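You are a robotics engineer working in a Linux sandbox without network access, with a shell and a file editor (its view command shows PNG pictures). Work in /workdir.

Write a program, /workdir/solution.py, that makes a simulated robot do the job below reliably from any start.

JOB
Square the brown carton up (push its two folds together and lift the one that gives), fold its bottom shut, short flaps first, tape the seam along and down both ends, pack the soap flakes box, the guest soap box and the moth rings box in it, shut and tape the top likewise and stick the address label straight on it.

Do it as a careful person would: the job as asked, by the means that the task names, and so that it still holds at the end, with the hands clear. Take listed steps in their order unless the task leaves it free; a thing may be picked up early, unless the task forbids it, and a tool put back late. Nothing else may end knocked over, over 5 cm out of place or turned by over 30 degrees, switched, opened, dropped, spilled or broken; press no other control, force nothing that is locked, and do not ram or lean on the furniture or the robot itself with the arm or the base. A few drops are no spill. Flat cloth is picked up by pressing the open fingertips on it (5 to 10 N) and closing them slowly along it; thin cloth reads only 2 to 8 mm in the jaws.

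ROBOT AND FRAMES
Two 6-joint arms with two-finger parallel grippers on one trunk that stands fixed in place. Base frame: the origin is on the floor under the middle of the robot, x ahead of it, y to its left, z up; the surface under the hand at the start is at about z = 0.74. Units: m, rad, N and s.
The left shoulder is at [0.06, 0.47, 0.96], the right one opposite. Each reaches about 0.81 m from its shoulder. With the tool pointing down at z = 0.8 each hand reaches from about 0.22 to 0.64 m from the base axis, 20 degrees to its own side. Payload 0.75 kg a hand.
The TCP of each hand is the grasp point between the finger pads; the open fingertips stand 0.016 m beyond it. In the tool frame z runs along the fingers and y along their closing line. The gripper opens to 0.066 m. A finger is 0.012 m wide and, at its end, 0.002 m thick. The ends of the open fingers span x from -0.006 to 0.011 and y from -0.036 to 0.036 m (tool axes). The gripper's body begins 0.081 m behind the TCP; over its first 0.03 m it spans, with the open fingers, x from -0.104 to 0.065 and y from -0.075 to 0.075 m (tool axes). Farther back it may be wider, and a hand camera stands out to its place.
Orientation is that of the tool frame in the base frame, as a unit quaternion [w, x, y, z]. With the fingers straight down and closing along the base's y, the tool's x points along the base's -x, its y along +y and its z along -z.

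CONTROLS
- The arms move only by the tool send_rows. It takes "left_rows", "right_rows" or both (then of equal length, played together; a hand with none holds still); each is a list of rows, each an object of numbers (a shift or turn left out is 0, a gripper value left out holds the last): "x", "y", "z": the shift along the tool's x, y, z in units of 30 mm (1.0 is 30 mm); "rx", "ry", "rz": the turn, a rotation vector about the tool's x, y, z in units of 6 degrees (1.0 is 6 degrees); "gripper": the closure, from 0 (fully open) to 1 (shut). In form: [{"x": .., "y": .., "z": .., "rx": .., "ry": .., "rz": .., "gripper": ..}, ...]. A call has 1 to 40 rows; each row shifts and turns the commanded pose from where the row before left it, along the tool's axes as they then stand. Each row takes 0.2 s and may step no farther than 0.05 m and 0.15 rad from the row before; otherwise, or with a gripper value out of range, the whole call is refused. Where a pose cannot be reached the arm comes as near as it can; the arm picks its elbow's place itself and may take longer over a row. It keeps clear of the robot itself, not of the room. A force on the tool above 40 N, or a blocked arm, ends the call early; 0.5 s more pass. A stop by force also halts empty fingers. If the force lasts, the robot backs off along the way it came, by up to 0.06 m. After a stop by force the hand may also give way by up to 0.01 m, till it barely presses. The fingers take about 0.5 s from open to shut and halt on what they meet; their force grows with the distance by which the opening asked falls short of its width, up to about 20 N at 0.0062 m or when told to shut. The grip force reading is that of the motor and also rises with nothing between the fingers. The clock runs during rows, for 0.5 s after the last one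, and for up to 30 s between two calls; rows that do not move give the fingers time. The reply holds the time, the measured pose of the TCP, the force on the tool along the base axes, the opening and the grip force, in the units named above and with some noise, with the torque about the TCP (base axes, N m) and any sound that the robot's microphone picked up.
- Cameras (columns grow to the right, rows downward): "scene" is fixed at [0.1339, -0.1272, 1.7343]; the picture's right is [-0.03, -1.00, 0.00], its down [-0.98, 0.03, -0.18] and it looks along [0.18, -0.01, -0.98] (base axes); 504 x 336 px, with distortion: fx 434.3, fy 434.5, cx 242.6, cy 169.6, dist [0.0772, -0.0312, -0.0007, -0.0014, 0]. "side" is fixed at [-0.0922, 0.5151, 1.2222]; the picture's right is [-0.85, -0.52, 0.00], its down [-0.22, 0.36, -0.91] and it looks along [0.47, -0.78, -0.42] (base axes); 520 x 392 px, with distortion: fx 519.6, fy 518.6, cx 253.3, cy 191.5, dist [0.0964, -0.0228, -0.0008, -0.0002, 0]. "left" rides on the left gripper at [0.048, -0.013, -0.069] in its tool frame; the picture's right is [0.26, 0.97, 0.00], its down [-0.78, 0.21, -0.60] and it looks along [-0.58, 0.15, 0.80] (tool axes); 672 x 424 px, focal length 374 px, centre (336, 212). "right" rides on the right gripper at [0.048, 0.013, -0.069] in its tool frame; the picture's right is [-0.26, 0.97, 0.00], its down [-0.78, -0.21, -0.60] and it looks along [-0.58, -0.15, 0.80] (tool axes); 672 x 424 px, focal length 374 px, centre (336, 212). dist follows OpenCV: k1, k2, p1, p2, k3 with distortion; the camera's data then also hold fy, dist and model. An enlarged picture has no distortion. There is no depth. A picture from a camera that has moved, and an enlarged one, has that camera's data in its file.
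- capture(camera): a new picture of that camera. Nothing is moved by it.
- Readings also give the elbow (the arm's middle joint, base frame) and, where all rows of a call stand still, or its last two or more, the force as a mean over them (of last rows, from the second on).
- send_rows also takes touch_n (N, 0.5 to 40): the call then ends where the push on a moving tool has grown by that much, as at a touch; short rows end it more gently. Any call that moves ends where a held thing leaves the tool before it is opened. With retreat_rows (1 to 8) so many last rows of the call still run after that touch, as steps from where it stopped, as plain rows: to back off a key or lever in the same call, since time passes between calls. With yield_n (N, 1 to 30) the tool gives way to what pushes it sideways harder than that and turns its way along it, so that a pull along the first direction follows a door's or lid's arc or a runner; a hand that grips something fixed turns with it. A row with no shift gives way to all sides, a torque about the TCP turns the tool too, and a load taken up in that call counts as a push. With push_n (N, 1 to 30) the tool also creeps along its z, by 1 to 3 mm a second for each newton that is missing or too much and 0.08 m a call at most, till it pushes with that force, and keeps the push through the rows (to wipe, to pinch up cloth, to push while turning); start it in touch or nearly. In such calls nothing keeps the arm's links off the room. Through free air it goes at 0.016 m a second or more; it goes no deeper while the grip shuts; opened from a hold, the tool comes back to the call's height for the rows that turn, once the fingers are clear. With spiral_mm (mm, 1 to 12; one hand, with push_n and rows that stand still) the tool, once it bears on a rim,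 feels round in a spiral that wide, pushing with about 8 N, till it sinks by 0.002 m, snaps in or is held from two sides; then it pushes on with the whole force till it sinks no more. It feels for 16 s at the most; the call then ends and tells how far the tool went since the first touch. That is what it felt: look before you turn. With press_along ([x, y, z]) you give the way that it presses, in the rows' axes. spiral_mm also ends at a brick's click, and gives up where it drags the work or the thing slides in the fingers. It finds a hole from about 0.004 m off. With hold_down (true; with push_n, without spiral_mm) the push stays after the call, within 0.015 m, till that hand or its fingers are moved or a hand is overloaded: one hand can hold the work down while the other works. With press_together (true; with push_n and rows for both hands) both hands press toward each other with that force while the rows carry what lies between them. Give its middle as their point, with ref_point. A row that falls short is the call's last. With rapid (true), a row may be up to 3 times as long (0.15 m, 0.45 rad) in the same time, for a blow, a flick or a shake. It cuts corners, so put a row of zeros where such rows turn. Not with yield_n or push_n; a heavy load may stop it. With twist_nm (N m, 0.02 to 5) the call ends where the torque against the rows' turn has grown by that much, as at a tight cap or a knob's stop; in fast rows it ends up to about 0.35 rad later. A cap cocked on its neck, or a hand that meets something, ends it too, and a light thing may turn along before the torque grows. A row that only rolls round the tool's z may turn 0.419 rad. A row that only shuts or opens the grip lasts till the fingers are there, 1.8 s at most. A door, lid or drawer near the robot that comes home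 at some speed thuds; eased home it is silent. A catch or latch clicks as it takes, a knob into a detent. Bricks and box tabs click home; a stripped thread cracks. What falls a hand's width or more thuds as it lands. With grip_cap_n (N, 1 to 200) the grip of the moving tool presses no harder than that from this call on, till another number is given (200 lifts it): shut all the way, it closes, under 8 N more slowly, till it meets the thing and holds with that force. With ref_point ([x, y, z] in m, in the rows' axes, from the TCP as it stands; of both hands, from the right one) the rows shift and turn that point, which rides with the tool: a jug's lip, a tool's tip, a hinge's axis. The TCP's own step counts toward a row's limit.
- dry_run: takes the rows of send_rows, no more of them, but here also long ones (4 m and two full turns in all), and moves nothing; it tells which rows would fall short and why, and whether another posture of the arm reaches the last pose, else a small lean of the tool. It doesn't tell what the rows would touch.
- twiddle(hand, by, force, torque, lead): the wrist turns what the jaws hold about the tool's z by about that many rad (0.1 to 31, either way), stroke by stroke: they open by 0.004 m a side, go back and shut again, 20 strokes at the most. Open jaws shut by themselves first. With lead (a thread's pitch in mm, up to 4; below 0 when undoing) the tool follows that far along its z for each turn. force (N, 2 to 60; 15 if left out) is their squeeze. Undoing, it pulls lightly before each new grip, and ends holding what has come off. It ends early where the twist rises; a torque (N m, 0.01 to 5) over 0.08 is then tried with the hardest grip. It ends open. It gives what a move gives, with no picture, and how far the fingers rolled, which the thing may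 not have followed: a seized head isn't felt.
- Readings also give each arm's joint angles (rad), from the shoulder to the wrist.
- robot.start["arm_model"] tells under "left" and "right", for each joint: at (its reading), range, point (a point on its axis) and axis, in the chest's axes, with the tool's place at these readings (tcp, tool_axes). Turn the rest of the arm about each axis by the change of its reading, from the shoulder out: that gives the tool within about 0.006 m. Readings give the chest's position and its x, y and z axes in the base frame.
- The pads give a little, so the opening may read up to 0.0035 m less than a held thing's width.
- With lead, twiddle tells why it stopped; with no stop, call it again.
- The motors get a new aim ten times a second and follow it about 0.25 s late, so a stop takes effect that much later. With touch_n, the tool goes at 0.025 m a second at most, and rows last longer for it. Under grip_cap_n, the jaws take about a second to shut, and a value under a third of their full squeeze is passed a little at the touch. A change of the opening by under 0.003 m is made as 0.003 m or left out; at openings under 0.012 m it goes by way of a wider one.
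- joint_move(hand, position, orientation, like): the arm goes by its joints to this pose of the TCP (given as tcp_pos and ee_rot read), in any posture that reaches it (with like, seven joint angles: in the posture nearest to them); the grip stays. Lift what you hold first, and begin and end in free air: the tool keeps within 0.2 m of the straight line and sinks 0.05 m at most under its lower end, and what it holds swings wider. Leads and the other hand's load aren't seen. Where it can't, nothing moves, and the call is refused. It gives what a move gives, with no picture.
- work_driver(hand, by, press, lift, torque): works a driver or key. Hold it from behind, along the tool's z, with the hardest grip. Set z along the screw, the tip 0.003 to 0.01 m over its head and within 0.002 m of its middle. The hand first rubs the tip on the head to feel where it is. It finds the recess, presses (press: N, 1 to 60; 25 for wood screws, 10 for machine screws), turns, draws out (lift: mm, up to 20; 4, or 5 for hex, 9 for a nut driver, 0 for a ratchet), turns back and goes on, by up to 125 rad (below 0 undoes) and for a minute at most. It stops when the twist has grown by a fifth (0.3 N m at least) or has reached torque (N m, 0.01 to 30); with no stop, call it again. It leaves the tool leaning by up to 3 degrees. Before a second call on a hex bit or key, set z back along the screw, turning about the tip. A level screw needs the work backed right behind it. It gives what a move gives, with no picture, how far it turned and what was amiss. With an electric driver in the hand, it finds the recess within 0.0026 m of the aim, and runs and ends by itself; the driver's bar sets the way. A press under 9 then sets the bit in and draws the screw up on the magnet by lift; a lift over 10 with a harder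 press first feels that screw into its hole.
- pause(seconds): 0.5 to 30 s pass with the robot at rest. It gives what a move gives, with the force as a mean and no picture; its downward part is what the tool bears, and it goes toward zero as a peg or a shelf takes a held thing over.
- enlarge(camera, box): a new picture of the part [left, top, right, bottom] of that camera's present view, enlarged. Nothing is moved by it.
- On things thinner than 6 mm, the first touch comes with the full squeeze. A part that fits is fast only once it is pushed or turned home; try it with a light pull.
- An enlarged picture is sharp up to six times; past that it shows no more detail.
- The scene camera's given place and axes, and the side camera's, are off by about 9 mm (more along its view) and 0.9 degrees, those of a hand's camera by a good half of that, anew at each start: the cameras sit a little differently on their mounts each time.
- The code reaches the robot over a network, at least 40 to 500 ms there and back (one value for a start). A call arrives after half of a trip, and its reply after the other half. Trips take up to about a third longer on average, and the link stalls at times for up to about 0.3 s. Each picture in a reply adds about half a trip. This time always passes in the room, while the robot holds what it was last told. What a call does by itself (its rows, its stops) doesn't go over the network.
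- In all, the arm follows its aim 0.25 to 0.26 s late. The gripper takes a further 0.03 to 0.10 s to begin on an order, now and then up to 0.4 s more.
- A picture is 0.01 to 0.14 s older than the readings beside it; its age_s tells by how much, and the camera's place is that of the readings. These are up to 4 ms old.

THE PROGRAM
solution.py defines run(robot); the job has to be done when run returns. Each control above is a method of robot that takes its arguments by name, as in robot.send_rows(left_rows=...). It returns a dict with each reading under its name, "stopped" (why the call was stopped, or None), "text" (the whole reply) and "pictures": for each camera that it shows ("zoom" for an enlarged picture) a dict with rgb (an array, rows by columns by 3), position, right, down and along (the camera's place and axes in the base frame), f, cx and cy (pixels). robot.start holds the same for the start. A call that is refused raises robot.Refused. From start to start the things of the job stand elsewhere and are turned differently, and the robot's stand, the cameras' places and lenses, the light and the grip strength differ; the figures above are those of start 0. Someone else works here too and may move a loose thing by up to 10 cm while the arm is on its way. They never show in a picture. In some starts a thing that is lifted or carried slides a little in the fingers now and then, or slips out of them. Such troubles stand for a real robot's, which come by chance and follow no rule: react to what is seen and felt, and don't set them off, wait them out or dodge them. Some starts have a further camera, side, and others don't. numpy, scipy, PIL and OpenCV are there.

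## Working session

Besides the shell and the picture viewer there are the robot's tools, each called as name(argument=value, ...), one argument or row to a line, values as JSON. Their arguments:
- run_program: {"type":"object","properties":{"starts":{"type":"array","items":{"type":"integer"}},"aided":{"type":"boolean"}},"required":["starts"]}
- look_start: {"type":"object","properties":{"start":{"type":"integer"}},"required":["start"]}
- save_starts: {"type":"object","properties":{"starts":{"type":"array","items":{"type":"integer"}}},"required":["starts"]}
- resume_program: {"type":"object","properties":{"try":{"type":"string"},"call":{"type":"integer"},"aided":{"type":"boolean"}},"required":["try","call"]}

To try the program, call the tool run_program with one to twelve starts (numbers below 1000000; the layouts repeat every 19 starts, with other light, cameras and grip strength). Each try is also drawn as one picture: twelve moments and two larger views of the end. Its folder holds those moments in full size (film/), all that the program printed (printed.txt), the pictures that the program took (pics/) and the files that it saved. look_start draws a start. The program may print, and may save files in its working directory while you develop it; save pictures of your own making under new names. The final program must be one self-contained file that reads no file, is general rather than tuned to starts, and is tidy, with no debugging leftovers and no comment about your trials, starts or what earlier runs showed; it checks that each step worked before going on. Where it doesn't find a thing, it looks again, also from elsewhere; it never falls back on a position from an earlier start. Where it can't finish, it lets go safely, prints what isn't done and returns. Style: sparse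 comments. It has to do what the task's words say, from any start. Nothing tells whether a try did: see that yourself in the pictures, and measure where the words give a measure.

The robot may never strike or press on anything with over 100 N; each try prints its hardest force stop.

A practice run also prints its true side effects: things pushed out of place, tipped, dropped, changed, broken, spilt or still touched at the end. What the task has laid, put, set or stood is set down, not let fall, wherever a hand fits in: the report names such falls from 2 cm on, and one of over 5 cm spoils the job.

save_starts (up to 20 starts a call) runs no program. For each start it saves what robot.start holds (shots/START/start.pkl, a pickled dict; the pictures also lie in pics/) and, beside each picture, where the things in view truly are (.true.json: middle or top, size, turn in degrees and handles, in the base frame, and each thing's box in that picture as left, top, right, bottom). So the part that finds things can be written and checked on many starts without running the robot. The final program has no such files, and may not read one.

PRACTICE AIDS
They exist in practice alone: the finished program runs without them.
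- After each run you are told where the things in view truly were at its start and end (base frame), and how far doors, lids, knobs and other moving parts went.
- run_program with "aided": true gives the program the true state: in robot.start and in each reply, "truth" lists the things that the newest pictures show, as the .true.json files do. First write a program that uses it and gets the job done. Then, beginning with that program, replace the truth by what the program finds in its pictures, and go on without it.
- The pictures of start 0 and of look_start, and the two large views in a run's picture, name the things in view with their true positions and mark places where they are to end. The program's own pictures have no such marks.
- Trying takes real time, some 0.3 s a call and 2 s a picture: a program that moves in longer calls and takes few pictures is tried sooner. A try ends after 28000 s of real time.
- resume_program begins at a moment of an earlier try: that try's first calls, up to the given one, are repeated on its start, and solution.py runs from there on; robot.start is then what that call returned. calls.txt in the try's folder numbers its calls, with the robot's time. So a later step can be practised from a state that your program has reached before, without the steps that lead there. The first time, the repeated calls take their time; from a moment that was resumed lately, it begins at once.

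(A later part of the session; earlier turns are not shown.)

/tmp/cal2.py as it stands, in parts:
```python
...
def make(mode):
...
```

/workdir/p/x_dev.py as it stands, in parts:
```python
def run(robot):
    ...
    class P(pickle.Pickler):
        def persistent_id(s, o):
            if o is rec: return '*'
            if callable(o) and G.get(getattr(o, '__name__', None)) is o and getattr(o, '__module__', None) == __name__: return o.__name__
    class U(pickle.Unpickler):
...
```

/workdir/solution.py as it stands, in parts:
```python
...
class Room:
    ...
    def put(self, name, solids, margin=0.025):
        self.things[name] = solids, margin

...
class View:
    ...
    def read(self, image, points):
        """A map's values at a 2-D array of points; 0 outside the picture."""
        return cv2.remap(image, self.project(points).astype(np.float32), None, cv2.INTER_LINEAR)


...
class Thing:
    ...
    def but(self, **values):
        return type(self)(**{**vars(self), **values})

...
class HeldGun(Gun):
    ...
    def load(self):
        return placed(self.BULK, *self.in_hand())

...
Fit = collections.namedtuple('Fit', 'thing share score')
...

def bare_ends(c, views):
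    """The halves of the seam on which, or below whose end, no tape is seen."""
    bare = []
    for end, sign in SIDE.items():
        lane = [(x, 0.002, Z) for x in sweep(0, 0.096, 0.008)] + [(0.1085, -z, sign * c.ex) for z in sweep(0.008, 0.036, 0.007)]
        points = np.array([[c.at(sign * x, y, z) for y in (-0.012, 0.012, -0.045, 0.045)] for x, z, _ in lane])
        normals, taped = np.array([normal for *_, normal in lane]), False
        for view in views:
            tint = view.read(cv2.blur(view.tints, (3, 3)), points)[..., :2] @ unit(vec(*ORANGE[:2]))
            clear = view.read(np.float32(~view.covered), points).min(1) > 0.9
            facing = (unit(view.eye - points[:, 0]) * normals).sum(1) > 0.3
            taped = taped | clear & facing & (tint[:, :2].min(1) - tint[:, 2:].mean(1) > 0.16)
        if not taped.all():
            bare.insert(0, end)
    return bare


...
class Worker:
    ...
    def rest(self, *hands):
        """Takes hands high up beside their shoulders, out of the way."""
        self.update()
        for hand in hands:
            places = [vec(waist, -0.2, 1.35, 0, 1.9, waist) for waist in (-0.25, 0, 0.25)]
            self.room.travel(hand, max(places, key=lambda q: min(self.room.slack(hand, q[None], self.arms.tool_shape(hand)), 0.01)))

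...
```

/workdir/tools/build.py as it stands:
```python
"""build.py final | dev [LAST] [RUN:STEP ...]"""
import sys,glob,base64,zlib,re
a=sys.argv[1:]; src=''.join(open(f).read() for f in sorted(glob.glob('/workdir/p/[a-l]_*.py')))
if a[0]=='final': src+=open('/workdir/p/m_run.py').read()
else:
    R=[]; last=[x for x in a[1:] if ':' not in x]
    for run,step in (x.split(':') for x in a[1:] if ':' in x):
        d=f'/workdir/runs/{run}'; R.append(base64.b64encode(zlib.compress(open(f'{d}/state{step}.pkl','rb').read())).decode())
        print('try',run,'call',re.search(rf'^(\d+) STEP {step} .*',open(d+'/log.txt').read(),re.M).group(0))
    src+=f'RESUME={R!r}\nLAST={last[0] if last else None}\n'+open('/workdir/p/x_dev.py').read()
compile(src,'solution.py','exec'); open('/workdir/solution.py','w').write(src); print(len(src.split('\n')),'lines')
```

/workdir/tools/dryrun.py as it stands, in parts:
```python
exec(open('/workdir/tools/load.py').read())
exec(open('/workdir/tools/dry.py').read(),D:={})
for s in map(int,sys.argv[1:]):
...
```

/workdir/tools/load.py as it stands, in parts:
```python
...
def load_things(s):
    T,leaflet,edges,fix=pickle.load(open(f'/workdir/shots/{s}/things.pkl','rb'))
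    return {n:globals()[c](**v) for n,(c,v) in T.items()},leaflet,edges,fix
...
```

run_program(
  starts=[0,1,3,5,7,9,12,14],
  aided=true,
)

```text
start 0: the program crashed; ended at 0 s after 0 calls; force stops 0; side effects: none; picture: runs/075_start0/film.png
truly, at the start (base frame, m): brown carton middle [0.344, -0.189, 0.742], turned -103.0 degrees; soap flakes box middle [0.309, 0.015, 0.77], turned 15.0 degrees; brown carton inside top [0.303, -0.18, 0.818], turned -103.0 degrees; guest soap box middle [0.327, 0.127, 0.76], turned -74.0 degrees; moth rings box middle [0.227, 0.054, 0.771], turned -115.0 degrees; address label middle [0.468, 0.078, 0.815], turned -112.0 degrees; label feeder middle [0.492, 0.068, 0.777], turned -112.0 degrees; brown carton back wall middle [0.31, -0.335, 0.751], turned to 178.0 degrees (shut 90.0, open 0.0); brown carton back top flap middle [0.394, -0.355, 0.751], turned to 0.0 degrees (shut 90.0, open 0.0); brown carton back bottom flap middle [0.226, -0.316, 0.751], turned to 0.0 degrees (shut 90.0, open 0.0); brown carton left bottom flap middle [0.271, -0.141, 0.748], turned to 0.0 degrees (shut 90.0, open 0.0); brown carton front top flap middle [0.428, -0.209, 0.742], turned to 0.0 degrees (shut 90.0, open 0.0); brown carton left wall middle [0.351, -0.16, 0.748], turned to 2.0 degrees (shut 90.0, open 0.0); brown carton left top flap middle [0.432, -0.179, 0.748], turned to 0.0 degrees (shut 90.0, open 0.0); brown carton front bottom flap middle [0.26, -0.17, 0.742], turned to 0.0 degrees (shut 90.0, open 0.0); carton leaflet middle [0.615, -0.26, 0.873], turned -97.0 degrees
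truly, at the end (base frame, m): brown carton middle [0.344, -0.189, 0.742], turned -103.0 degrees; soap flakes box middle [0.309, 0.015, 0.77], turned 15.0 degrees; brown carton inside top [0.303, -0.18, 0.818], turned -103.0 degrees; guest soap box middle [0.327, 0.127, 0.76], turned -74.0 degrees; moth rings box middle [0.227, 0.054, 0.771], turned -115.0 degrees; address label middle [0.468, 0.078, 0.815], turned -112.0 degrees; label feeder middle [0.492, 0.068, 0.777], turned -112.0 degrees; brown carton back wall middle [0.31, -0.335, 0.751], turned to 178.0 degrees (shut 90.0, open 0.0); brown carton back top flap middle [0.394, -0.355, 0.751], turned to 0.0 degrees (shut 90.0, open 0.0); brown carton back bottom flap middle [0.226, -0.316, 0.751], turned to 0.0 degrees (shut 90.0, open 0.0); brown carton left bottom flap middle [0.271, -0.141, 0.748], turned to 0.0 degrees (shut 90.0, open 0.0); brown carton front top flap middle [0.428, -0.209, 0.742], turned to 0.0 degrees (shut 90.0, open 0.0); brown carton left wall middle [0.351, -0.16, 0.748], turned to 2.0 degrees (shut 90.0, open 0.0); brown carton left top flap middle [0.432, -0.179, 0.748], turned to 0.0 degrees (shut 90.0, open 0.0); brown carton front bottom flap middle [0.26, -0.17, 0.742], turned to 0.0 degrees (shut 90.0, open 0.0); carton leaflet middle [0.615, -0.26, 0.873], turned -97.0 degrees
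truly, parts that move: brown carton back wall turns from 90 (shut) to 0 (open) degrees: 178 at the start, 178 to 178 on the way, 178 at the end; brown carton back top flap turns from 90 (shut) to 0 (open) degrees: 0 at the start, 0 to 0 on the way, 0 at the end; brown carton back bottom flap turns from 90 (shut) to 0 (open) degrees: 0 at the start, 0 to 0 on the way, 0 at the end; brown carton left bottom flap turns from 90 (shut) to 0 (open) degrees: 0 at the start, 0 to 0 on the way, 0 at the end; brown carton front top flap turns from 90 (shut) to 0 (open) degrees: 0 at the start, 0 to 0 on the way, 0 at the end; brown carton left wall turns from 90 (shut) to 0 (open) degrees: 2 at the start, 2 to 2 on the way, 2 at the end; brown carton left top flap turns from 90 (shut) to 0 (open) degrees: 0 at the start, 0 to 0 on the way, 0 at the end; brown carton front bottom flap turns from 90 (shut) to 0 (open) degrees: 0 at the start, 0 to 0 on the way, 0 at the end
Traceback (most recent call last):
  File "solution.py", line 2488, in run
    open(f'state{i}.pkl', 'wb').write(dumps((job, i, rec.n))); say(f'STEP {i} {what} clock {rec.clock:.0f} real {time.time() - t0:.0f}')
                                                               ~~~^^^^^^^^^^^^^^^^^^^^^^^^^^^^^^^^^^^^^^^^^^^^^^^^^^^^^^^^^^^^^^^^^^^^^^
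  File "solution.py", line 2426, in say
    def say(*a): print(rec.n, *a, file=out, flush=True)
                 ~~~~~^^^^^^^^^^^^^^^^^^^^^^^^^^^^^^^^^
TypeError: run.<locals>.<lambda>() got an unexpected keyword argument 'file'

During handling of the above exception, another exception occurred:

Traceback (most recent call last):
  File "solution.py", line 2492, in run
    status = f'{i} {what}: {e!r}'; say('FAILED', rec.tag, traceback.format_exc()[-700:])
                                   ~~~^^^^^^^^^^^^^^^^^^^^^^^^^^^^^^^^^^^^^^^^^^^^^^^^^^
  File "solution.py", line 2426, in say
    def say(*a): print(rec.n, *a, file=out, flush=True)
                 ~~~~~^^^^^^^^^^^^^^^^^^^^^^^^^^^^^^^^^
TypeError: run.<locals>.<lambda>() got an unexpected keyword argument 'file'

start 1: the program crashed; ended at 0 s after 0 calls; force stops 0; side effects: none; picture: runs/075_start1/film.png
truly, at the start (base frame, m): brown carton middle [0.424, -0.168, 0.742], turned -107.0 degrees; soap flakes box middle [0.466, 0.095, 0.77], turned -91.0 degrees; brown carton inside top [0.384, -0.156, 0.818], turned -107.0 degrees; guest soap box middle [0.436, 0.196, 0.76], turned -29.0 degrees; moth rings box middle [0.283, 0.086, 0.771], turned -85.0 degrees; address label middle [0.601, 0.123, 0.815], turned -106.0 degrees; brown carton front bottom flap middle [0.342, -0.143, 0.742], turned to 0.0 degrees (shut 90.0, open 0.0); brown carton left wall middle [0.433, -0.139, 0.748], turned to 2.0 degrees (shut 90.0, open 0.0); brown carton left bottom flap middle [0.354, -0.115, 0.748], turned to 0.0 degrees (shut 90.0, open 0.0); brown carton back wall middle [0.381, -0.312, 0.751], turned to 178.0 degrees (shut 90.0, open 0.0); brown carton back bottom flap middle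 [0.298, -0.287, 0.751], turned to 0.0 degrees (shut 90.0, open 0.0); brown carton right wall middle [0.372, -0.341, 0.744], turned to 2.0 degrees (shut 90.0, open 0.0); brown carton right bottom flap middle [0.293, -0.317, 0.744], turned to -0.0 degrees (shut 90.0, open 0.0); brown carton left top flap middle [0.512, -0.163, 0.748], turned to 0.0 degrees (shut 90.0, open 0.0); brown carton front top flap middle [0.507, -0.193, 0.742], turned to 0.0 degrees (shut 90.0, open 0.0); brown carton back top flap middle [0.464, -0.337, 0.751], turned to 0.0 degrees (shut 90.0, open 0.0)
truly, at the end (base frame, m): brown carton middle [0.424, -0.168, 0.742], turned -107.0 degrees; soap flakes box middle [0.466, 0.095, 0.77], turned -91.0 degrees; brown carton inside top [0.384, -0.156, 0.818], turned -107.0 degrees; guest soap box middle [0.436, 0.196, 0.76], turned -29.0 degrees; moth rings box middle [0.283, 0.086, 0.771], turned -85.0 degrees; address label middle [0.601, 0.123, 0.815], turned -106.0 degrees; brown carton front bottom flap middle [0.342, -0.143, 0.742], turned to 0.0 degrees (shut 90.0, open 0.0); brown carton left wall middle [0.433, -0.139, 0.748], turned to 2.0 degrees (shut 90.0, open 0.0); brown carton left bottom flap middle [0.354, -0.115, 0.748], turned to 0.0 degrees (shut 90.0, open 0.0); brown carton back wall middle [0.381, -0.312, 0.751], turned to 178.0 degrees (shut 90.0, open 0.0); brown carton back bottom flap middle [0.298, -0.287, 0.751], turned to 0.0 degrees (shut 90.0, open 0.0); brown carton right wall middle [0.372, -0.341, 0.744], turned to 2.0 degrees (shut 90.0, open 0.0); brown carton right bottom flap middle [0.293, -0.317, 0.744], turned to -0.0 degrees (shut 90.0, open 0.0); brown carton left top flap middle [0.512, -0.163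, 0.748], turned to 0.0 degrees (shut 90.0, open 0.0); brown carton front top flap middle [0.507, -0.193, 0.742], turned to 0.0 degrees (shut 90.0, open 0.0); brown carton back top flap middle [0.464, -0.337, 0.751], turned to 0.0 degrees (shut 90.0, open 0.0)
truly, parts that move: brown carton front bottom flap turns from 90 (shut) to 0 (open) degrees: 0 at the start, 0 to 0 on the way, 0 at the end; brown carton left wall turns from 90 (shut) to 0 (open) degrees: 2 at the start, 2 to 2 on the way, 2 at the end; brown carton left bottom flap turns from 90 (shut) to 0 (open) degrees: 0 at the start, 0 to 0 on the way, 0 at the end; brown carton back wall turns from 90 (shut) to 0 (open) degrees: 178 at the start, 178 to 178 on the way, 178 at the end; brown carton back bottom flap turns from 90 (shut) to 0 (open) degrees: 0 at the start, 0 to 0 on the way, 0 at the end; brown carton right wall turns from 90 (shut) to 0 (open) degrees: 2 at the start, 2 to 2 on the way, 2 at the end; brown carton right bottom flap turns from 90 (shut) to 0 (open) degrees: -0 at the start, -0 to -0 on the way, -0 at the end; brown carton left top flap turns from 90 (shut) to 0 (open) degrees: 0 at the start, 0 to 0 on the way, 0 at the end
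Traceback (most recent call last):
  File "solution.py", line 2488, in run
    open(f'state{i}.pkl', 'wb').write(dumps((job, i, rec.n))); say(f'STEP {i} {what} clock {rec.clock:.0f} real {time.time() - t0:.0f}')
                                                               ~~~^^^^^^^^^^^^^^^^^^^^^^^^^^^^^^^^^^^^^^^^^^^^^^^^^^^^^^^^^^^^^^^^^^^^^^
  File "solution.py", line 2426, in say
    def say(*a): print(rec.n, *a, file=out, flush=True)
                 ~~~~~^^^^^^^^^^^^^^^^^^^^^^^^^^^^^^^^^
TypeError: run.<locals>.<lambda>() got an unexpected keyword argument 'file'

During handling of the above exception, another exception occurred:

Traceback (most recent call last):
  File "solution.py", line 2492, in run
    status = f'{i} {what}: {e!r}'; say('FAILED', rec.tag, traceback.format_exc()[-700:])
                                   ~~~^^^^^^^^^^^^^^^^^^^^^^^^^^^^^^^^^^^^^^^^^^^^^^^^^^
  File "solution.py", line 2426, in say
    def say(*a): print(rec.n, *a, file=out, flush=True)
                 ~~~~~^^^^^^^^^^^^^^^^^^^^^^^^^^^^^^^^^
TypeError: run.<locals>.<lambda>() got an unexpected keyword argument 'file'

start 3: the program crashed; ended at 0 s after 0 calls; force stops 0; side effects: none; picture: runs/075_start3/film.png
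truly, at the start (base frame, m): soap flakes box middle [0.317, 0.153, 0.77], turned -96.0 degrees; brown carton inside top [0.272, -0.063, 0.818], turned -81.0 degrees; guest soap box middle [0.281, 0.281, 0.76], turned 80.0 degrees; moth rings box middle [0.222, 0.181, 0.771], turned -79.0 degrees; address label middle [0.473, 0.24, 0.815], turned -116.0 degrees; brown carton left wall middle [0.309, -0.027, 0.748], turned to 2.0 degrees (shut 90.0, open 0.0); brown carton left top flap middle [0.39, -0.014, 0.748], turned to 0.0 degrees (shut 90.0, open 0.0); brown carton front top flap middle [0.399, -0.044, 0.742], turned to 0.0 degrees (shut 90.0, open 0.0); brown carton left bottom flap middle [0.227, -0.04, 0.748], turned to 0.0 degrees (shut 90.0, open 0.0); brown carton front bottom flap middle [0.228, -0.07, 0.742], turned to 0.0 degrees (shut 90.0, open 0.0); brown carton back wall middle [0.336, -0.205, 0.751], turned to 178.0 degrees (shut 90.0, open 0.0); brown carton back top flap middle [0.422, -0.192, 0.751], turned to 0.0 degrees (shut 90.0, open 0.0); brown carton right wall middle [0.341, -0.235, 0.744], turned to 2.0 degrees (shut 90.0, open 0.0); brown carton back bottom flap middle [0.251, -0.218, 0.751], turned to 0.0 degrees (shut 90.0, open 0.0); brown carton right top flap middle [0.422, -0.222, 0.744], turned to -0.0 degrees (shut 90.0, open 0.0); label feeder middle [0.496, 0.229, 0.777], turned -116.0 degrees
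truly, at the end (base frame, m): soap flakes box middle [0.317, 0.153, 0.77], turned -96.0 degrees; brown carton inside top [0.272, -0.063, 0.818], turned -81.0 degrees; guest soap box middle [0.281, 0.281, 0.76], turned 80.0 degrees; moth rings box middle [0.222, 0.181, 0.771], turned -79.0 degrees; address label middle [0.473, 0.24, 0.815], turned -116.0 degrees; brown carton left wall middle [0.309, -0.027, 0.748], turned to 2.0 degrees (shut 90.0, open 0.0); brown carton left top flap middle [0.39, -0.014, 0.748], turned to 0.0 degrees (shut 90.0, open 0.0); brown carton front top flap middle [0.399, -0.044, 0.742], turned to 0.0 degrees (shut 90.0, open 0.0); brown carton left bottom flap middle [0.227, -0.04, 0.748], turned to 0.0 degrees (shut 90.0, open 0.0); brown carton front bottom flap middle [0.228, -0.07, 0.742], turned to 0.0 degrees (shut 90.0, open 0.0); brown carton back wall middle [0.336, -0.205, 0.751], turned to 178.0 degrees (shut 90.0, open 0.0); brown carton back top flap middle [0.422, -0.192, 0.751], turned to 0.0 degrees (shut 90.0, open 0.0); brown carton right wall middle [0.341, -0.235, 0.744], turned to 2.0 degrees (shut 90.0, open 0.0); brown carton back bottom flap middle [0.251, -0.218, 0.751], turned to 0.0 degrees (shut 90.0, open 0.0); brown carton right top flap middle [0.422, -0.222, 0.744], turned to -0.0 degrees (shut 90.0, open 0.0); label feeder middle [0.496, 0.229, 0.777], turned -116.0 degrees
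truly, parts that move: brown carton left wall turns from 90 (shut) to 0 (open) degrees: 2 at the start, 2 to 2 on the way, 2 at the end; brown carton left top flap turns from 90 (shut) to 0 (open) degrees: 0 at the start, 0 to 0 on the way, 0 at the end; brown carton front top flap turns from 90 (shut) to 0 (open) degrees: 0 at the start, 0 to 0 on the way, 0 at the end; brown carton left bottom flap turns from 90 (shut) to 0 (open) degrees: 0 at the start, 0 to 0 on the way, 0 at the end; brown carton front bottom flap turns from 90 (shut) to 0 (open) degrees: 0 at the start, 0 to 0 on the way, 0 at the end; brown carton back wall turns from 90 (shut) to 0 (open) degrees: 178 at the start, 178 to 178 on the way, 178 at the end; brown carton back top flap turns from 90 (shut) to 0 (open) degrees: 0 at the start, 0 to 0 on the way, 0 at the end; brown carton right wall turns from 90 (shut) to 0 (open) degrees: 2 at the start, 2 to 2 on the way, 2 at the end
Traceback (most recent call last):
  File "solution.py", line 2488, in run
    open(f'state{i}.pkl', 'wb').write(dumps((job, i, rec.n))); say(f'STEP {i} {what} clock {rec.clock:.0f} real {time.time() - t0:.0f}')
                                                               ~~~^^^^^^^^^^^^^^^^^^^^^^^^^^^^^^^^^^^^^^^^^^^^^^^^^^^^^^^^^^^^^^^^^^^^^^
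  File "solution.py", line 2426, in say
    def say(*a): print(rec.n, *a, file=out, flush=True)
                 ~~~~~^^^^^^^^^^^^^^^^^^^^^^^^^^^^^^^^^
TypeError: run.<locals>.<lambda>() got an unexpected keyword argument 'file'

During handling of the above exception, another exception occurred:

Traceback (most recent call last):
  File "solution.py", line 2492, in run
    status = f'{i} {what}: {e!r}'; say('FAILED', rec.tag, traceback.format_exc()[-700:])
                                   ~~~^^^^^^^^^^^^^^^^^^^^^^^^^^^^^^^^^^^^^^^^^^^^^^^^^^
  File "solution.py", line 2426, in say
    def say(*a): print(rec.n, *a, file=out, flush=True)
                 ~~~~~^^^^^^^^^^^^^^^^^^^^^^^^^^^^^^^^^
TypeError: run.<locals>.<lambda>() got an unexpected keyword argument 'file'

start 5: the program crashed; ended at 0 s after 0 calls; force stops 0; side effects: none; picture: runs/075_start5/film.png
truly, at the start (base frame, m): brown carton middle [0.295, -0.076, 0.742], turned -76.0 degrees; soap flakes box middle [0.325, 0.109, 0.77], turned 108.0 degrees; brown carton inside top [0.254, -0.087, 0.818], turned -76.0 degrees; guest soap box middle [0.33, 0.199, 0.76], turned -111.0 degrees; moth rings box middle [0.229, 0.177, 0.771], turned -105.0 degrees; address label middle [0.487, 0.167, 0.815], turned -85.0 degrees; label feeder middle [0.513, 0.17, 0.777], turned -85.0 degrees; brown carton back wall middle [0.331, -0.222, 0.751], turned to 178.0 degrees (shut 90.0, open 0.0); brown carton back top flap middle [0.415, -0.201, 0.751], turned to 0.0 degrees (shut 90.0, open 0.0); brown carton left top flap middle [0.367, -0.027, 0.748], turned to 0.0 degrees (shut 90.0, open 0.0); brown carton left wall middle [0.287, -0.047, 0.748], turned to 2.0 degrees (shut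 90.0, open 0.0); brown carton front top flap middle [0.379, -0.055, 0.742], turned to 0.0 degrees (shut 90.0, open 0.0); brown carton back bottom flap middle [0.247, -0.243, 0.751], turned to 0.0 degrees (shut 90.0, open 0.0); brown carton front bottom flap middle [0.211, -0.097, 0.742], turned to 0.0 degrees (shut 90.0, open 0.0); brown carton left bottom flap middle [0.207, -0.067, 0.748], turned to 0.0 degrees (shut 90.0, open 0.0); carton leaflet middle [0.584, -0.128, 0.873], turned -89.0 degrees
truly, at the end (base frame, m): brown carton middle [0.295, -0.076, 0.742], turned -76.0 degrees; soap flakes box middle [0.325, 0.109, 0.77], turned 108.0 degrees; brown carton inside top [0.254, -0.087, 0.818], turned -76.0 degrees; guest soap box middle [0.33, 0.199, 0.76], turned -111.0 degrees; moth rings box middle [0.229, 0.177, 0.771], turned -105.0 degrees; address label middle [0.487, 0.167, 0.815], turned -85.0 degrees; label feeder middle [0.513, 0.17, 0.777], turned -85.0 degrees; brown carton back wall middle [0.331, -0.222, 0.751], turned to 178.0 degrees (shut 90.0, open 0.0); brown carton back top flap middle [0.415, -0.201, 0.751], turned to 0.0 degrees (shut 90.0, open 0.0); brown carton left top flap middle [0.367, -0.027, 0.748], turned to 0.0 degrees (shut 90.0, open 0.0); brown carton left wall middle [0.287, -0.047, 0.748], turned to 2.0 degrees (shut 90.0, open 0.0); brown carton front top flap middle [0.379, -0.055, 0.742], turned to 0.0 degrees (shut 90.0, open 0.0); brown carton back bottom flap middle [0.247, -0.243, 0.751], turned to 0.0 degrees (shut 90.0, open 0.0); brown carton front bottom flap middle [0.211, -0.097, 0.742], turned to 0.0 degrees (shut 90.0, open 0.0); brown carton left bottom flap middle [0.207, -0.067, 0.748], turned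 to 0.0 degrees (shut 90.0, open 0.0); carton leaflet middle [0.584, -0.128, 0.873], turned -89.0 degrees
truly, parts that move: brown carton back wall turns from 90 (shut) to 0 (open) degrees: 178 at the start, 178 to 178 on the way, 178 at the end; brown carton back top flap turns from 90 (shut) to 0 (open) degrees: 0 at the start, 0 to 0 on the way, 0 at the end; brown carton left top flap turns from 90 (shut) to 0 (open) degrees: 0 at the start, 0 to 0 on the way, 0 at the end; brown carton left wall turns from 90 (shut) to 0 (open) degrees: 2 at the start, 2 to 2 on the way, 2 at the end; brown carton front top flap turns from 90 (shut) to 0 (open) degrees: 0 at the start, 0 to 0 on the way, 0 at the end; brown carton back bottom flap turns from 90 (shut) to 0 (open) degrees: 0 at the start, 0 to 0 on the way, 0 at the end; brown carton front bottom flap turns from 90 (shut) to 0 (open) degrees: 0 at the start, 0 to 0 on the way, 0 at the end; brown carton left bottom flap turns from 90 (shut) to 0 (open) degrees: 0 at the start, 0 to 0 on the way, 0 at the end
Traceback (most recent call last):
  File "solution.py", line 2488, in run
    open(f'state{i}.pkl', 'wb').write(dumps((job, i, rec.n))); say(f'STEP {i} {what} clock {rec.clock:.0f} real {time.time() - t0:.0f}')
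                                                               ~~~^^^^^^^^^^^^^^^^^^^^^^^^^^^^^^^^^^^^^^^^^^^^^^^^^^^^^^^^^^^^^^^^^^^^^^
  File "solution.py", line 2426, in say
    def say(*a): print(rec.n, *a, file=out, flush=True)
                 ~~~~~^^^^^^^^^^^^^^^^^^^^^^^^^^^^^^^^^
TypeError: run.<locals>.<lambda>() got an unexpected keyword argument 'file'

During handling of the above exception, another exception occurred:

Traceback (most recent call last):
  File "solution.py", line 2492, in run
    status = f'{i} {what}: {e!r}'; say('FAILED', rec.tag, traceback.format_exc()[-700:])
                                   ~~~^^^^^^^^^^^^^^^^^^^^^^^^^^^^^^^^^^^^^^^^^^^^^^^^^^
  File "solution.py", line 2426, in say
    def say(*a): print(rec.n, *a, file=out, flush=True)
                 ~~~~~^^^^^^^^^^^^^^^^^^^^^^^^^^^^^^^^^
TypeError: run.<locals>.<lambda>() got an unexpected keyword argument 'file'

start 7: the program crashed; ended at 0 s after 0 calls; force stops 0; side effects: none; picture: runs/075_start7/film.png
truly, at the start (base frame, m): brown carton middle [0.422, -0.251, 0.742], turned -97.0 degrees; soap flakes box middle [0.399, -0.053, 0.77], turned 38.0 degrees; brown carton inside top [0.38, -0.246, 0.818], turned -97.0 degrees; guest soap box middle [0.402, 0.087, 0.76], turned -6.0 degrees; moth rings box middle [0.301, 0.048, 0.771], turned 85.0 degrees; address label middle [0.536, 0.014, 0.815], turned -71.0 degrees; label feeder middle [0.561, 0.022, 0.777], turned -71.0 degrees; brown carton back bottom flap middle [0.319, -0.389, 0.751], turned to 0.0 degrees (shut 90.0, open 0.0); brown carton front bottom flap middle [0.336, -0.24, 0.742], turned to 0.0 degrees (shut 90.0, open 0.0); brown carton left bottom flap middle [0.344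, -0.211, 0.748], turned to 0.0 degrees (shut 90.0, open 0.0); brown carton back wall middle [0.404, -0.399, 0.751], turned to 178.0 degrees (shut 90.0, open 0.0); brown carton right bottom flap middle [0.319, -0.42, 0.744], turned to -0.0 degrees (shut 90.0, open 0.0); brown carton left wall middle [0.426, -0.221, 0.748], turned to 2.0 degrees (shut 90.0, open 0.0); brown carton right wall middle [0.401, -0.43, 0.744], turned to 2.0 degrees (shut 90.0, open 0.0); brown carton back top flap middle [0.49, -0.41, 0.751], turned to 0.0 degrees (shut 90.0, open 0.0); brown carton front top flap middle [0.508, -0.261, 0.742], turned to 0.0 degrees (shut 90.0, open 0.0)
truly, at the end (base frame, m): brown carton middle [0.422, -0.251, 0.742], turned -97.0 degrees; soap flakes box middle [0.399, -0.053, 0.77], turned 38.0 degrees; brown carton inside top [0.38, -0.246, 0.818], turned -97.0 degrees; guest soap box middle [0.402, 0.087, 0.76], turned -6.0 degrees; moth rings box middle [0.301, 0.048, 0.771], turned 85.0 degrees; address label middle [0.536, 0.014, 0.815], turned -71.0 degrees; label feeder middle [0.561, 0.022, 0.777], turned -71.0 degrees; brown carton back bottom flap middle [0.319, -0.389, 0.751], turned to 0.0 degrees (shut 90.0, open 0.0); brown carton front bottom flap middle [0.336, -0.24, 0.742], turned to 0.0 degrees (shut 90.0, open 0.0); brown carton left bottom flap middle [0.344, -0.211, 0.748], turned to 0.0 degrees (shut 90.0, open 0.0); brown carton back wall middle [0.404, -0.399, 0.751], turned to 178.0 degrees (shut 90.0, open 0.0); brown carton right bottom flap middle [0.319, -0.42, 0.744], turned to -0.0 degrees (shut 90.0, open 0.0); brown carton left wall middle [0.426, -0.221, 0.748], turned to 2.0 degrees (shut 90.0, open 0.0); brown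 carton right wall middle [0.401, -0.43, 0.744], turned to 2.0 degrees (shut 90.0, open 0.0); brown carton back top flap middle [0.49, -0.41, 0.751], turned to 0.0 degrees (shut 90.0, open 0.0); brown carton front top flap middle [0.508, -0.261, 0.742], turned to 0.0 degrees (shut 90.0, open 0.0)
truly, parts that move: brown carton back bottom flap turns from 90 (shut) to 0 (open) degrees: 0 at the start, 0 to 0 on the way, 0 at the end; brown carton front bottom flap turns from 90 (shut) to 0 (open) degrees: 0 at the start, 0 to 0 on the way, 0 at the end; brown carton left bottom flap turns from 90 (shut) to 0 (open) degrees: 0 at the start, 0 to 0 on the way, 0 at the end; brown carton back wall turns from 90 (shut) to 0 (open) degrees: 178 at the start, 178 to 178 on the way, 178 at the end; brown carton right bottom flap turns from 90 (shut) to 0 (open) degrees: -0 at the start, -0 to -0 on the way, -0 at the end; brown carton left wall turns from 90 (shut) to 0 (open) degrees: 2 at the start, 2 to 2 on the way, 2 at the end; brown carton right wall turns from 90 (shut) to 0 (open) degrees: 2 at the start, 2 to 2 on the way, 2 at the end; brown carton back top flap turns from 90 (shut) to 0 (open) degrees: 0 at the start, 0 to 0 on the way, 0 at the end
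Traceback (most recent call last):
  File "solution.py", line 2488, in run
    open(f'state{i}.pkl', 'wb').write(dumps((job, i, rec.n))); say(f'STEP {i} {what} clock {rec.clock:.0f} real {time.time() - t0:.0f}')
                                                               ~~~^^^^^^^^^^^^^^^^^^^^^^^^^^^^^^^^^^^^^^^^^^^^^^^^^^^^^^^^^^^^^^^^^^^^^^
  File "solution.py", line 2426, in say
    def say(*a): print(rec.n, *a, file=out, flush=True)
                 ~~~~~^^^^^^^^^^^^^^^^^^^^^^^^^^^^^^^^^
TypeError: run.<locals>.<lambda>() got an unexpected keyword argument 'file'

During handling of the above exception, another exception occurred:

Traceback (most recent call last):
  File "solution.py", line 2492, in run
    status = f'{i} {what}: {e!r}'; say('FAILED', rec.tag, traceback.format_exc()[-700:])
                                   ~~~^^^^^^^^^^^^^^^^^^^^^^^^^^^^^^^^^^^^^^^^^^^^^^^^^^
  File "solution.py", line 2426, in say
    def say(*a): print(rec.n, *a, file=out, flush=True)
                 ~~~~~^^^^^^^^^^^^^^^^^^^^^^^^^^^^^^^^^
TypeError: run.<locals>.<lambda>() got an unexpected keyword argument 'file'

start 9: the program crashed; ended at 0 s after 0 calls; force stops 0; side effects: none; picture: runs/075_start9/film.png
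truly, at the start (base frame, m): brown carton middle [0.349, -0.131, 0.742], turned -93.0 degrees; soap flakes box middle [0.337, 0.082, 0.77], turned -97.0 degrees; brown carton inside top [0.307, -0.128, 0.818], turned -93.0 degrees; guest soap box middle [0.336, 0.19, 0.76], turned -134.0 degrees; moth rings box middle [0.225, 0.115, 0.771], turned -115.0 degrees; address label middle [0.486, 0.107, 0.815], turned -75.0 degrees; brown carton back wall middle [0.34, -0.28, 0.751], turned to 178.0 degrees (shut 90.0, open 0.0); brown carton back top flap middle [0.426, -0.286, 0.751], turned to 0.0 degrees (shut 90.0, open 0.0); carton leaflet middle [0.592, -0.22, 0.873], turned -85.0 degrees; brown carton right wall middle [0.338, -0.311, 0.744], turned to 2.0 degrees (shut 90.0, open 0.0); brown carton left wall middle [0.351, -0.101, 0.748], turned to 2.0 degrees (shut 90.0, open 0.0); brown carton back bottom flap middle [0.254, -0.275, 0.751], turned to 0.0 degrees (shut 90.0, open 0.0); brown carton right top flap middle [0.42, -0.315, 0.744], turned to -0.0 degrees (shut 90.0, open 0.0); brown carton front top flap middle [0.435, -0.136, 0.742], turned to 0.0 degrees (shut 90.0, open 0.0); brown carton left top flap middle [0.433, -0.106, 0.748], turned to 0.0 degrees (shut 90.0, open 0.0); brown carton right bottom flap middle [0.256, -0.306, 0.744], turned to -0.0 degrees (shut 90.0, open 0.0)
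truly, at the end (base frame, m): brown carton middle [0.349, -0.131, 0.742], turned -93.0 degrees; soap flakes box middle [0.337, 0.082, 0.77], turned -97.0 degrees; brown carton inside top [0.307, -0.128, 0.818], turned -93.0 degrees; guest soap box middle [0.336, 0.19, 0.76], turned -134.0 degrees; moth rings box middle [0.225, 0.115, 0.771], turned -115.0 degrees; address label middle [0.486, 0.107, 0.815], turned -75.0 degrees; brown carton back wall middle [0.34, -0.28, 0.751], turned to 178.0 degrees (shut 90.0, open 0.0); brown carton back top flap middle [0.426, -0.286, 0.751], turned to 0.0 degrees (shut 90.0, open 0.0); carton leaflet middle [0.592, -0.22, 0.873], turned -85.0 degrees; brown carton right wall middle [0.338, -0.311, 0.744], turned to 2.0 degrees (shut 90.0, open 0.0); brown carton left wall middle [0.351, -0.101, 0.748], turned to 2.0 degrees (shut 90.0, open 0.0); brown carton back bottom flap middle [0.254, -0.275, 0.751], turned to 0.0 degrees (shut 90.0, open 0.0); brown carton right top flap middle [0.42, -0.315, 0.744], turned to -0.0 degrees (shut 90.0, open 0.0); brown carton front top flap middle [0.435, -0.136, 0.742], turned to 0.0 degrees (shut 90.0, open 0.0); brown carton left top flap middle [0.433, -0.106, 0.748], turned to 0.0 degrees (shut 90.0, open 0.0); brown carton right bottom flap middle [0.256, -0.306, 0.744], turned to -0.0 degrees (shut 90.0, open 0.0)
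truly, parts that move: brown carton back wall turns from 90 (shut) to 0 (open) degrees: 178 at the start, 178 to 178 on the way, 178 at the end; brown carton back top flap turns from 90 (shut) to 0 (open) degrees: 0 at the start, 0 to 0 on the way, 0 at the end; brown carton right wall turns from 90 (shut) to 0 (open) degrees: 2 at the start, 2 to 2 on the way, 2 at the end; brown carton left wall turns from 90 (shut) to 0 (open) degrees: 2 at the start, 2 to 2 on the way, 2 at the end; brown carton back bottom flap turns from 90 (shut) to 0 (open) degrees: 0 at the start, 0 to 0 on the way, 0 at the end; brown carton right top flap turns from 90 (shut) to 0 (open) degrees: -0 at the start, -0 to -0 on the way, -0 at the end; brown carton front top flap turns from 90 (shut) to 0 (open) degrees: 0 at the start, 0 to 0 on the way, 0 at the end; brown carton left top flap turns from 90 (shut) to 0 (open) degrees: 0 at the start, 0 to 0 on the way, 0 at the end
Traceback (most recent call last):
  File "solution.py", line 2488, in run
    open(f'state{i}.pkl', 'wb').write(dumps((job, i, rec.n))); say(f'STEP {i} {what} clock {rec.clock:.0f} real {time.time() - t0:.0f}')
                                                               ~~~^^^^^^^^^^^^^^^^^^^^^^^^^^^^^^^^^^^^^^^^^^^^^^^^^^^^^^^^^^^^^^^^^^^^^^
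  File "solution.py", line 2426, in say
    def say(*a): print(rec.n, *a, file=out, flush=True)
                 ~~~~~^^^^^^^^^^^^^^^^^^^^^^^^^^^^^^^^^
TypeError: run.<locals>.<lambda>() got an unexpected keyword argument 'file'

During handling of the above exception, another exception occurred:

Traceback (most recent call last):
  File "solution.py", line 2492, in run
    status = f'{i} {what}: {e!r}'; say('FAILED', rec.tag, traceback.format_exc()[-700:])
                                   ~~~^^^^^^^^^^^^^^^^^^^^^^^^^^^^^^^^^^^^^^^^^^^^^^^^^^
  File "solution.py", line 2426, in say
    def say(*a): print(rec.n, *a, file=out, flush=True)
                 ~~~~~^^^^^^^^^^^^^^^^^^^^^^^^^^^^^^^^^
TypeError: run.<locals>.<lambda>() got an unexpected keyword argument 'file'

start 12: the program crashed; ended at 0 s after 0 calls; force stops 0; side effects: none; picture: runs/075_start12/film.png
truly, at the start (base frame, m): brown carton middle [0.477, -0.179, 0.742], turned -82.0 degrees; soap flakes box middle [0.41, 0.114, 0.77], turned -94.0 degrees; brown carton inside top [0.435, -0.185, 0.818], turned -82.0 degrees; guest soap box middle [0.448, 0.23, 0.76], turned -92.0 degrees; moth rings box middle [0.322, 0.153, 0.771], turned -96.0 degrees; address label middle [0.553, 0.154, 0.815], turned -76.0 degrees; brown carton left bottom flap middle [0.391, -0.161, 0.748], turned to 0.0 degrees (shut 90.0, open 0.0); label feeder middle [0.578, 0.16, 0.777], turned -76.0 degrees; brown carton front bottom flap middle [0.391, -0.192, 0.742], turned to 0.0 degrees (shut 90.0, open 0.0); brown carton left wall middle [0.472, -0.15, 0.748], turned to 2.0 degrees (shut 90.0, open 0.0); brown carton back bottom flap middle [0.413, -0.34, 0.751], turned to 0.0 degrees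 (shut 90.0, open 0.0); brown carton left top flap middle [0.554, -0.138, 0.748], turned to 0.0 degrees (shut 90.0, open 0.0); brown carton right bottom flap middle [0.421, -0.369, 0.744], turned to -0.0 degrees (shut 90.0, open 0.0); brown carton front top flap middle [0.562, -0.167, 0.742], turned to 0.0 degrees (shut 90.0, open 0.0); brown carton back wall middle [0.498, -0.328, 0.751], turned to 178.0 degrees (shut 90.0, open 0.0)
truly, at the end (base frame, m): brown carton middle [0.477, -0.179, 0.742], turned -82.0 degrees; soap flakes box middle [0.41, 0.114, 0.77], turned -94.0 degrees; brown carton inside top [0.435, -0.185, 0.818], turned -82.0 degrees; guest soap box middle [0.448, 0.23, 0.76], turned -92.0 degrees; moth rings box middle [0.322, 0.153, 0.771], turned -96.0 degrees; address label middle [0.553, 0.154, 0.815], turned -76.0 degrees; brown carton left bottom flap middle [0.391, -0.161, 0.748], turned to 0.0 degrees (shut 90.0, open 0.0); label feeder middle [0.578, 0.16, 0.777], turned -76.0 degrees; brown carton front bottom flap middle [0.391, -0.192, 0.742], turned to 0.0 degrees (shut 90.0, open 0.0); brown carton left wall middle [0.472, -0.15, 0.748], turned to 2.0 degrees (shut 90.0, open 0.0); brown carton back bottom flap middle [0.413, -0.34, 0.751], turned to 0.0 degrees (shut 90.0, open 0.0); brown carton left top flap middle [0.554, -0.138, 0.748], turned to 0.0 degrees (shut 90.0, open 0.0); brown carton right bottom flap middle [0.421, -0.369, 0.744], turned to -0.0 degrees (shut 90.0, open 0.0); brown carton front top flap middle [0.562, -0.167, 0.742], turned to 0.0 degrees (shut 90.0, open 0.0); brown carton back wall middle [0.498, -0.328, 0.751], turned to 178.0 degrees (shut 90.0, open 0.0)
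truly, parts that move: brown carton left bottom flap turns from 90 (shut) to 0 (open) degrees: 0 at the start, 0 to 0 on the way, 0 at the end; brown carton front bottom flap turns from 90 (shut) to 0 (open) degrees: 0 at the start, 0 to 0 on the way, 0 at the end; brown carton left wall turns from 90 (shut) to 0 (open) degrees: 2 at the start, 2 to 2 on the way, 2 at the end; brown carton back bottom flap turns from 90 (shut) to 0 (open) degrees: 0 at the start, 0 to 0 on the way, 0 at the end; brown carton left top flap turns from 90 (shut) to 0 (open) degrees: 0 at the start, 0 to 0 on the way, 0 at the end; brown carton right bottom flap turns from 90 (shut) to 0 (open) degrees: -0 at the start, -0 to -0 on the way, -0 at the end; brown carton front top flap turns from 90 (shut) to 0 (open) degrees: 0 at the start, 0 to 0 on the way, 0 at the end; brown carton back wall turns from 90 (shut) to 0 (open) degrees: 178 at the start, 178 to 178 on the way, 178 at the end
Traceback (most recent call last):
  File "solution.py", line 2488, in run
    open(f'state{i}.pkl', 'wb').write(dumps((job, i, rec.n))); say(f'STEP {i} {what} clock {rec.clock:.0f} real {time.time() - t0:.0f}')
                                                               ~~~^^^^^^^^^^^^^^^^^^^^^^^^^^^^^^^^^^^^^^^^^^^^^^^^^^^^^^^^^^^^^^^^^^^^^^
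  File "solution.py", line 2426, in say
    def say(*a): print(rec.n, *a, file=out, flush=True)
                 ~~~~~^^^^^^^^^^^^^^^^^^^^^^^^^^^^^^^^^
TypeError: run.<locals>.<lambda>() got an unexpected keyword argument 'file'

During handling of the above exception, another exception occurred:

Traceback (most recent call last):
  File "solution.py", line 2492, in run
    status = f'{i} {what}: {e!r}'; say('FAILED', rec.tag, traceback.format_exc()[-700:])
                                   ~~~^^^^^^^^^^^^^^^^^^^^^^^^^^^^^^^^^^^^^^^^^^^^^^^^^^
  File "solution.py", line 2426, in say
    def say(*a): print(rec.n, *a, file=out, flush=True)
                 ~~~~~^^^^^^^^^^^^^^^^^^^^^^^^^^^^^^^^^
TypeError: run.<locals>.<lambda>() got an unexpected keyword argument 'file'

start 14: the program crashed; ended at 0 s after 0 calls; force stops 0; side effects: none; picture: runs/075_start14/film.png
truly, at the start (base frame, m): brown carton middle [0.402, -0.058, 0.742], turned -70.0 degrees; soap flakes box middle [0.449, 0.158, 0.77], turned -108.0 degrees; brown carton inside top [0.363, -0.072, 0.818], turned -70.0 degrees; guest soap box middle [0.413, 0.255, 0.76], turned -88.0 degrees; moth rings box middle [0.32, 0.122, 0.771], turned -101.0 degrees; address label middle [0.552, 0.153, 0.815], turned -93.0 degrees; brown carton left bottom flap middle [0.314, -0.058, 0.748], turned to 0.0 degrees (shut 90.0, open 0.0); brown carton front bottom flap middle [0.321, -0.087, 0.742], turned to 0.0 degrees (shut 90.0, open 0.0); brown carton back bottom flap middle [0.373, -0.228, 0.751], turned to 0.0 degrees (shut 90.0, open 0.0); brown carton left wall middle [0.392, -0.029, 0.748], turned to 2.0 degrees (shut 90.0, open 0.0); brown carton back wall middle [0.454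, -0.198, 0.751], turned to 178.0 degrees (shut 90.0, open 0.0); brown carton right bottom flap middle [0.387, -0.255, 0.744], turned to -0.0 degrees (shut 90.0, open 0.0); brown carton right wall middle [0.464, -0.227, 0.744], turned to 2.0 degrees (shut 90.0, open 0.0); brown carton left top flap middle [0.469, -0.001, 0.748], turned to 0.0 degrees (shut 90.0, open 0.0); brown carton front top flap middle [0.483, -0.028, 0.742], turned to 0.0 degrees (shut 90.0, open 0.0); brown carton back top flap middle [0.535, -0.169, 0.751], turned to 0.0 degrees (shut 90.0, open 0.0)
truly, at the end (base frame, m): brown carton middle [0.402, -0.058, 0.742], turned -70.0 degrees; soap flakes box middle [0.449, 0.158, 0.77], turned -108.0 degrees; brown carton inside top [0.363, -0.072, 0.818], turned -70.0 degrees; guest soap box middle [0.413, 0.255, 0.76], turned -88.0 degrees; moth rings box middle [0.32, 0.122, 0.771], turned -101.0 degrees; address label middle [0.552, 0.153, 0.815], turned -93.0 degrees; brown carton left bottom flap middle [0.314, -0.058, 0.748], turned to 0.0 degrees (shut 90.0, open 0.0); brown carton front bottom flap middle [0.321, -0.087, 0.742], turned to 0.0 degrees (shut 90.0, open 0.0); brown carton back bottom flap middle [0.373, -0.228, 0.751], turned to 0.0 degrees (shut 90.0, open 0.0); brown carton left wall middle [0.392, -0.029, 0.748], turned to 2.0 degrees (shut 90.0, open 0.0); brown carton back wall middle [0.454, -0.198, 0.751], turned to 178.0 degrees (shut 90.0, open 0.0); brown carton right bottom flap middle [0.387, -0.255, 0.744], turned to -0.0 degrees (shut 90.0, open 0.0); brown carton right wall middle [0.464, -0.227, 0.744], turned to 2.0 degrees (shut 90.0, open 0.0); brown carton left top flap middle [0.469, -0.001, 0.748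], turned to 0.0 degrees (shut 90.0, open 0.0); brown carton front top flap middle [0.483, -0.028, 0.742], turned to 0.0 degrees (shut 90.0, open 0.0); brown carton back top flap middle [0.535, -0.169, 0.751], turned to 0.0 degrees (shut 90.0, open 0.0)
truly, parts that move: brown carton left bottom flap turns from 90 (shut) to 0 (open) degrees: 0 at the start, 0 to 0 on the way, 0 at the end; brown carton front bottom flap turns from 90 (shut) to 0 (open) degrees: 0 at the start, 0 to 0 on the way, 0 at the end; brown carton back bottom flap turns from 90 (shut) to 0 (open) degrees: 0 at the start, 0 to 0 on the way, 0 at the end; brown carton left wall turns from 90 (shut) to 0 (open) degrees: 2 at the start, 2 to 2 on the way, 2 at the end; brown carton back wall turns from 90 (shut) to 0 (open) degrees: 178 at the start, 178 to 178 on the way, 178 at the end; brown carton right bottom flap turns from 90 (shut) to 0 (open) degrees: -0 at the start, -0 to -0 on the way, -0 at the end; brown carton right wall turns from 90 (shut) to 0 (open) degrees: 2 at the start, 2 to 2 on the way, 2 at the end; brown carton left top flap turns from 90 (shut) to 0 (open) degrees: 0 at the start, 0 to 0 on the way, 0 at the end
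Traceback (most recent call last):
  File "solution.py", line 2488, in run
    open(f'state{i}.pkl', 'wb').write(dumps((job, i, rec.n))); say(f'STEP {i} {what} clock {rec.clock:.0f} real {time.time() - t0:.0f}')
                                                               ~~~^^^^^^^^^^^^^^^^^^^^^^^^^^^^^^^^^^^^^^^^^^^^^^^^^^^^^^^^^^^^^^^^^^^^^^
  File "solution.py", line 2426, in say
    def say(*a): print(rec.n, *a, file=out, flush=True)
                 ~~~~~^^^^^^^^^^^^^^^^^^^^^^^^^^^^^^^^^
TypeError: run.<locals>.<lambda>() got an unexpected keyword argument 'file'

During handling of the above exception, another exception occurred:

Traceback (most recent call last):
  File "solution.py", line 2492, in run
    status = f'{i} {what}: {e!r}'; say('FAILED', rec.tag, traceback.format_exc()[-700:])
                                   ~~~^^^^^^^^^^^^^^^^^^^^^^^^^^^^^^^^^^^^^^^^^^^^^^^^^^
  File "solution.py", line 2426, in say
    def say(*a): print(rec.n, *a, file=out, flush=True)
                 ~~~~~^^^^^^^^^^^^^^^^^^^^^^^^^^^^^^^^^
TypeError: run.<locals>.<lambda>() got an unexpected keyword argument 'file'
```

```bash
cd /workdir && sed -i 's/    def say(\*a): print(rec.n, \*a, file=out, flush=True)/    import builtins\n    def say(*a): builtins.print(rec.n, *a, file=out, flush=True)/' p/x_dev.py && cat > tools/smoke.py <<'E'
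"""runs the BUILT solution.py on the ideal robot with perception stubbed; forces one recover per step"""
import runpy,os,sys,pickle,types
os.makedirs('/tmp/smoke',exist_ok=True); os.chdir('/tmp/smoke')
G={'__name__':'sol'}; exec(compile(open('/workdir/solution.py').read(),'solution.py','exec'),G)
exec(open('/workdir/tools/dry.py').read(),D:={}); s=int(sys.argv[1]) if sys.argv[1:] else 5
T,leaflet,edges,fix=pickle.load(open(f'/workdir/shots/{s}/things.pkl','rb')); things={n:G[c](**v) for n,(c,v) in T.items()}
r=D['Fake'](G,s); Fit=G['Fit']; cur={}
def cal(j): cur['j']=j; j.room.put('unseen',G['NOTHING']); j.rest(*G['HANDS']); j.eyes.white={k:G['np'].zeros(3) for k in j.eyes.fix}; return ()
G['Worker'].calibrate=cal; G['survey']=lambda *a:(things,leaflet,edges)
G['search']=lambda t,*a:(t,1); G['refine']=lambda t,*a:Fit(t.but(swing=0) if isinstance(t,G['HeldGun']) else t,0.9,1); G['bare_ends']=lambda *a:[]
G['find']=lambda v,*a:Fit(v[0],.9,1); G['Worker'].grips=lambda j,h,w:True; G['Carton'].variants=lambda c:[c]
r0=G['Worker'].ready; n=[0]
def ready(j,*a,**k):
    n[0]+=1
    if sys.argv[2:] and n[0]%int(sys.argv[2])==0 and not k and a[0].make.__name__!='watch': raise G['Trouble']('test')
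    return r0(j,*a,**k)
G['Worker'].ready=ready
G['run'](r); print('calls',r.calls)
if os.path.exists('log.txt'): os.system('grep -A12 FAILED log.txt | cut -c1-200')
E
python tools/build.py dev && OMP_NUM_THREADS=1 python tools/smoke.py 5 2>&1 | tail -12 | cut -c1-200;  OMP_NUM_THREADS=1 python tools/smoke.py 5 7 2>&1 | tail -22 | cut -c1-200
```

```text
2499 lines
finished | call 698 real 7
calls 699
208 to carry test; trying again
303 to show_gun test; trying again
497 to hold_short test; trying again
566 to carry test; trying again
656 to show_gun test; trying again
finished | call 777 real 7
calls 778
```

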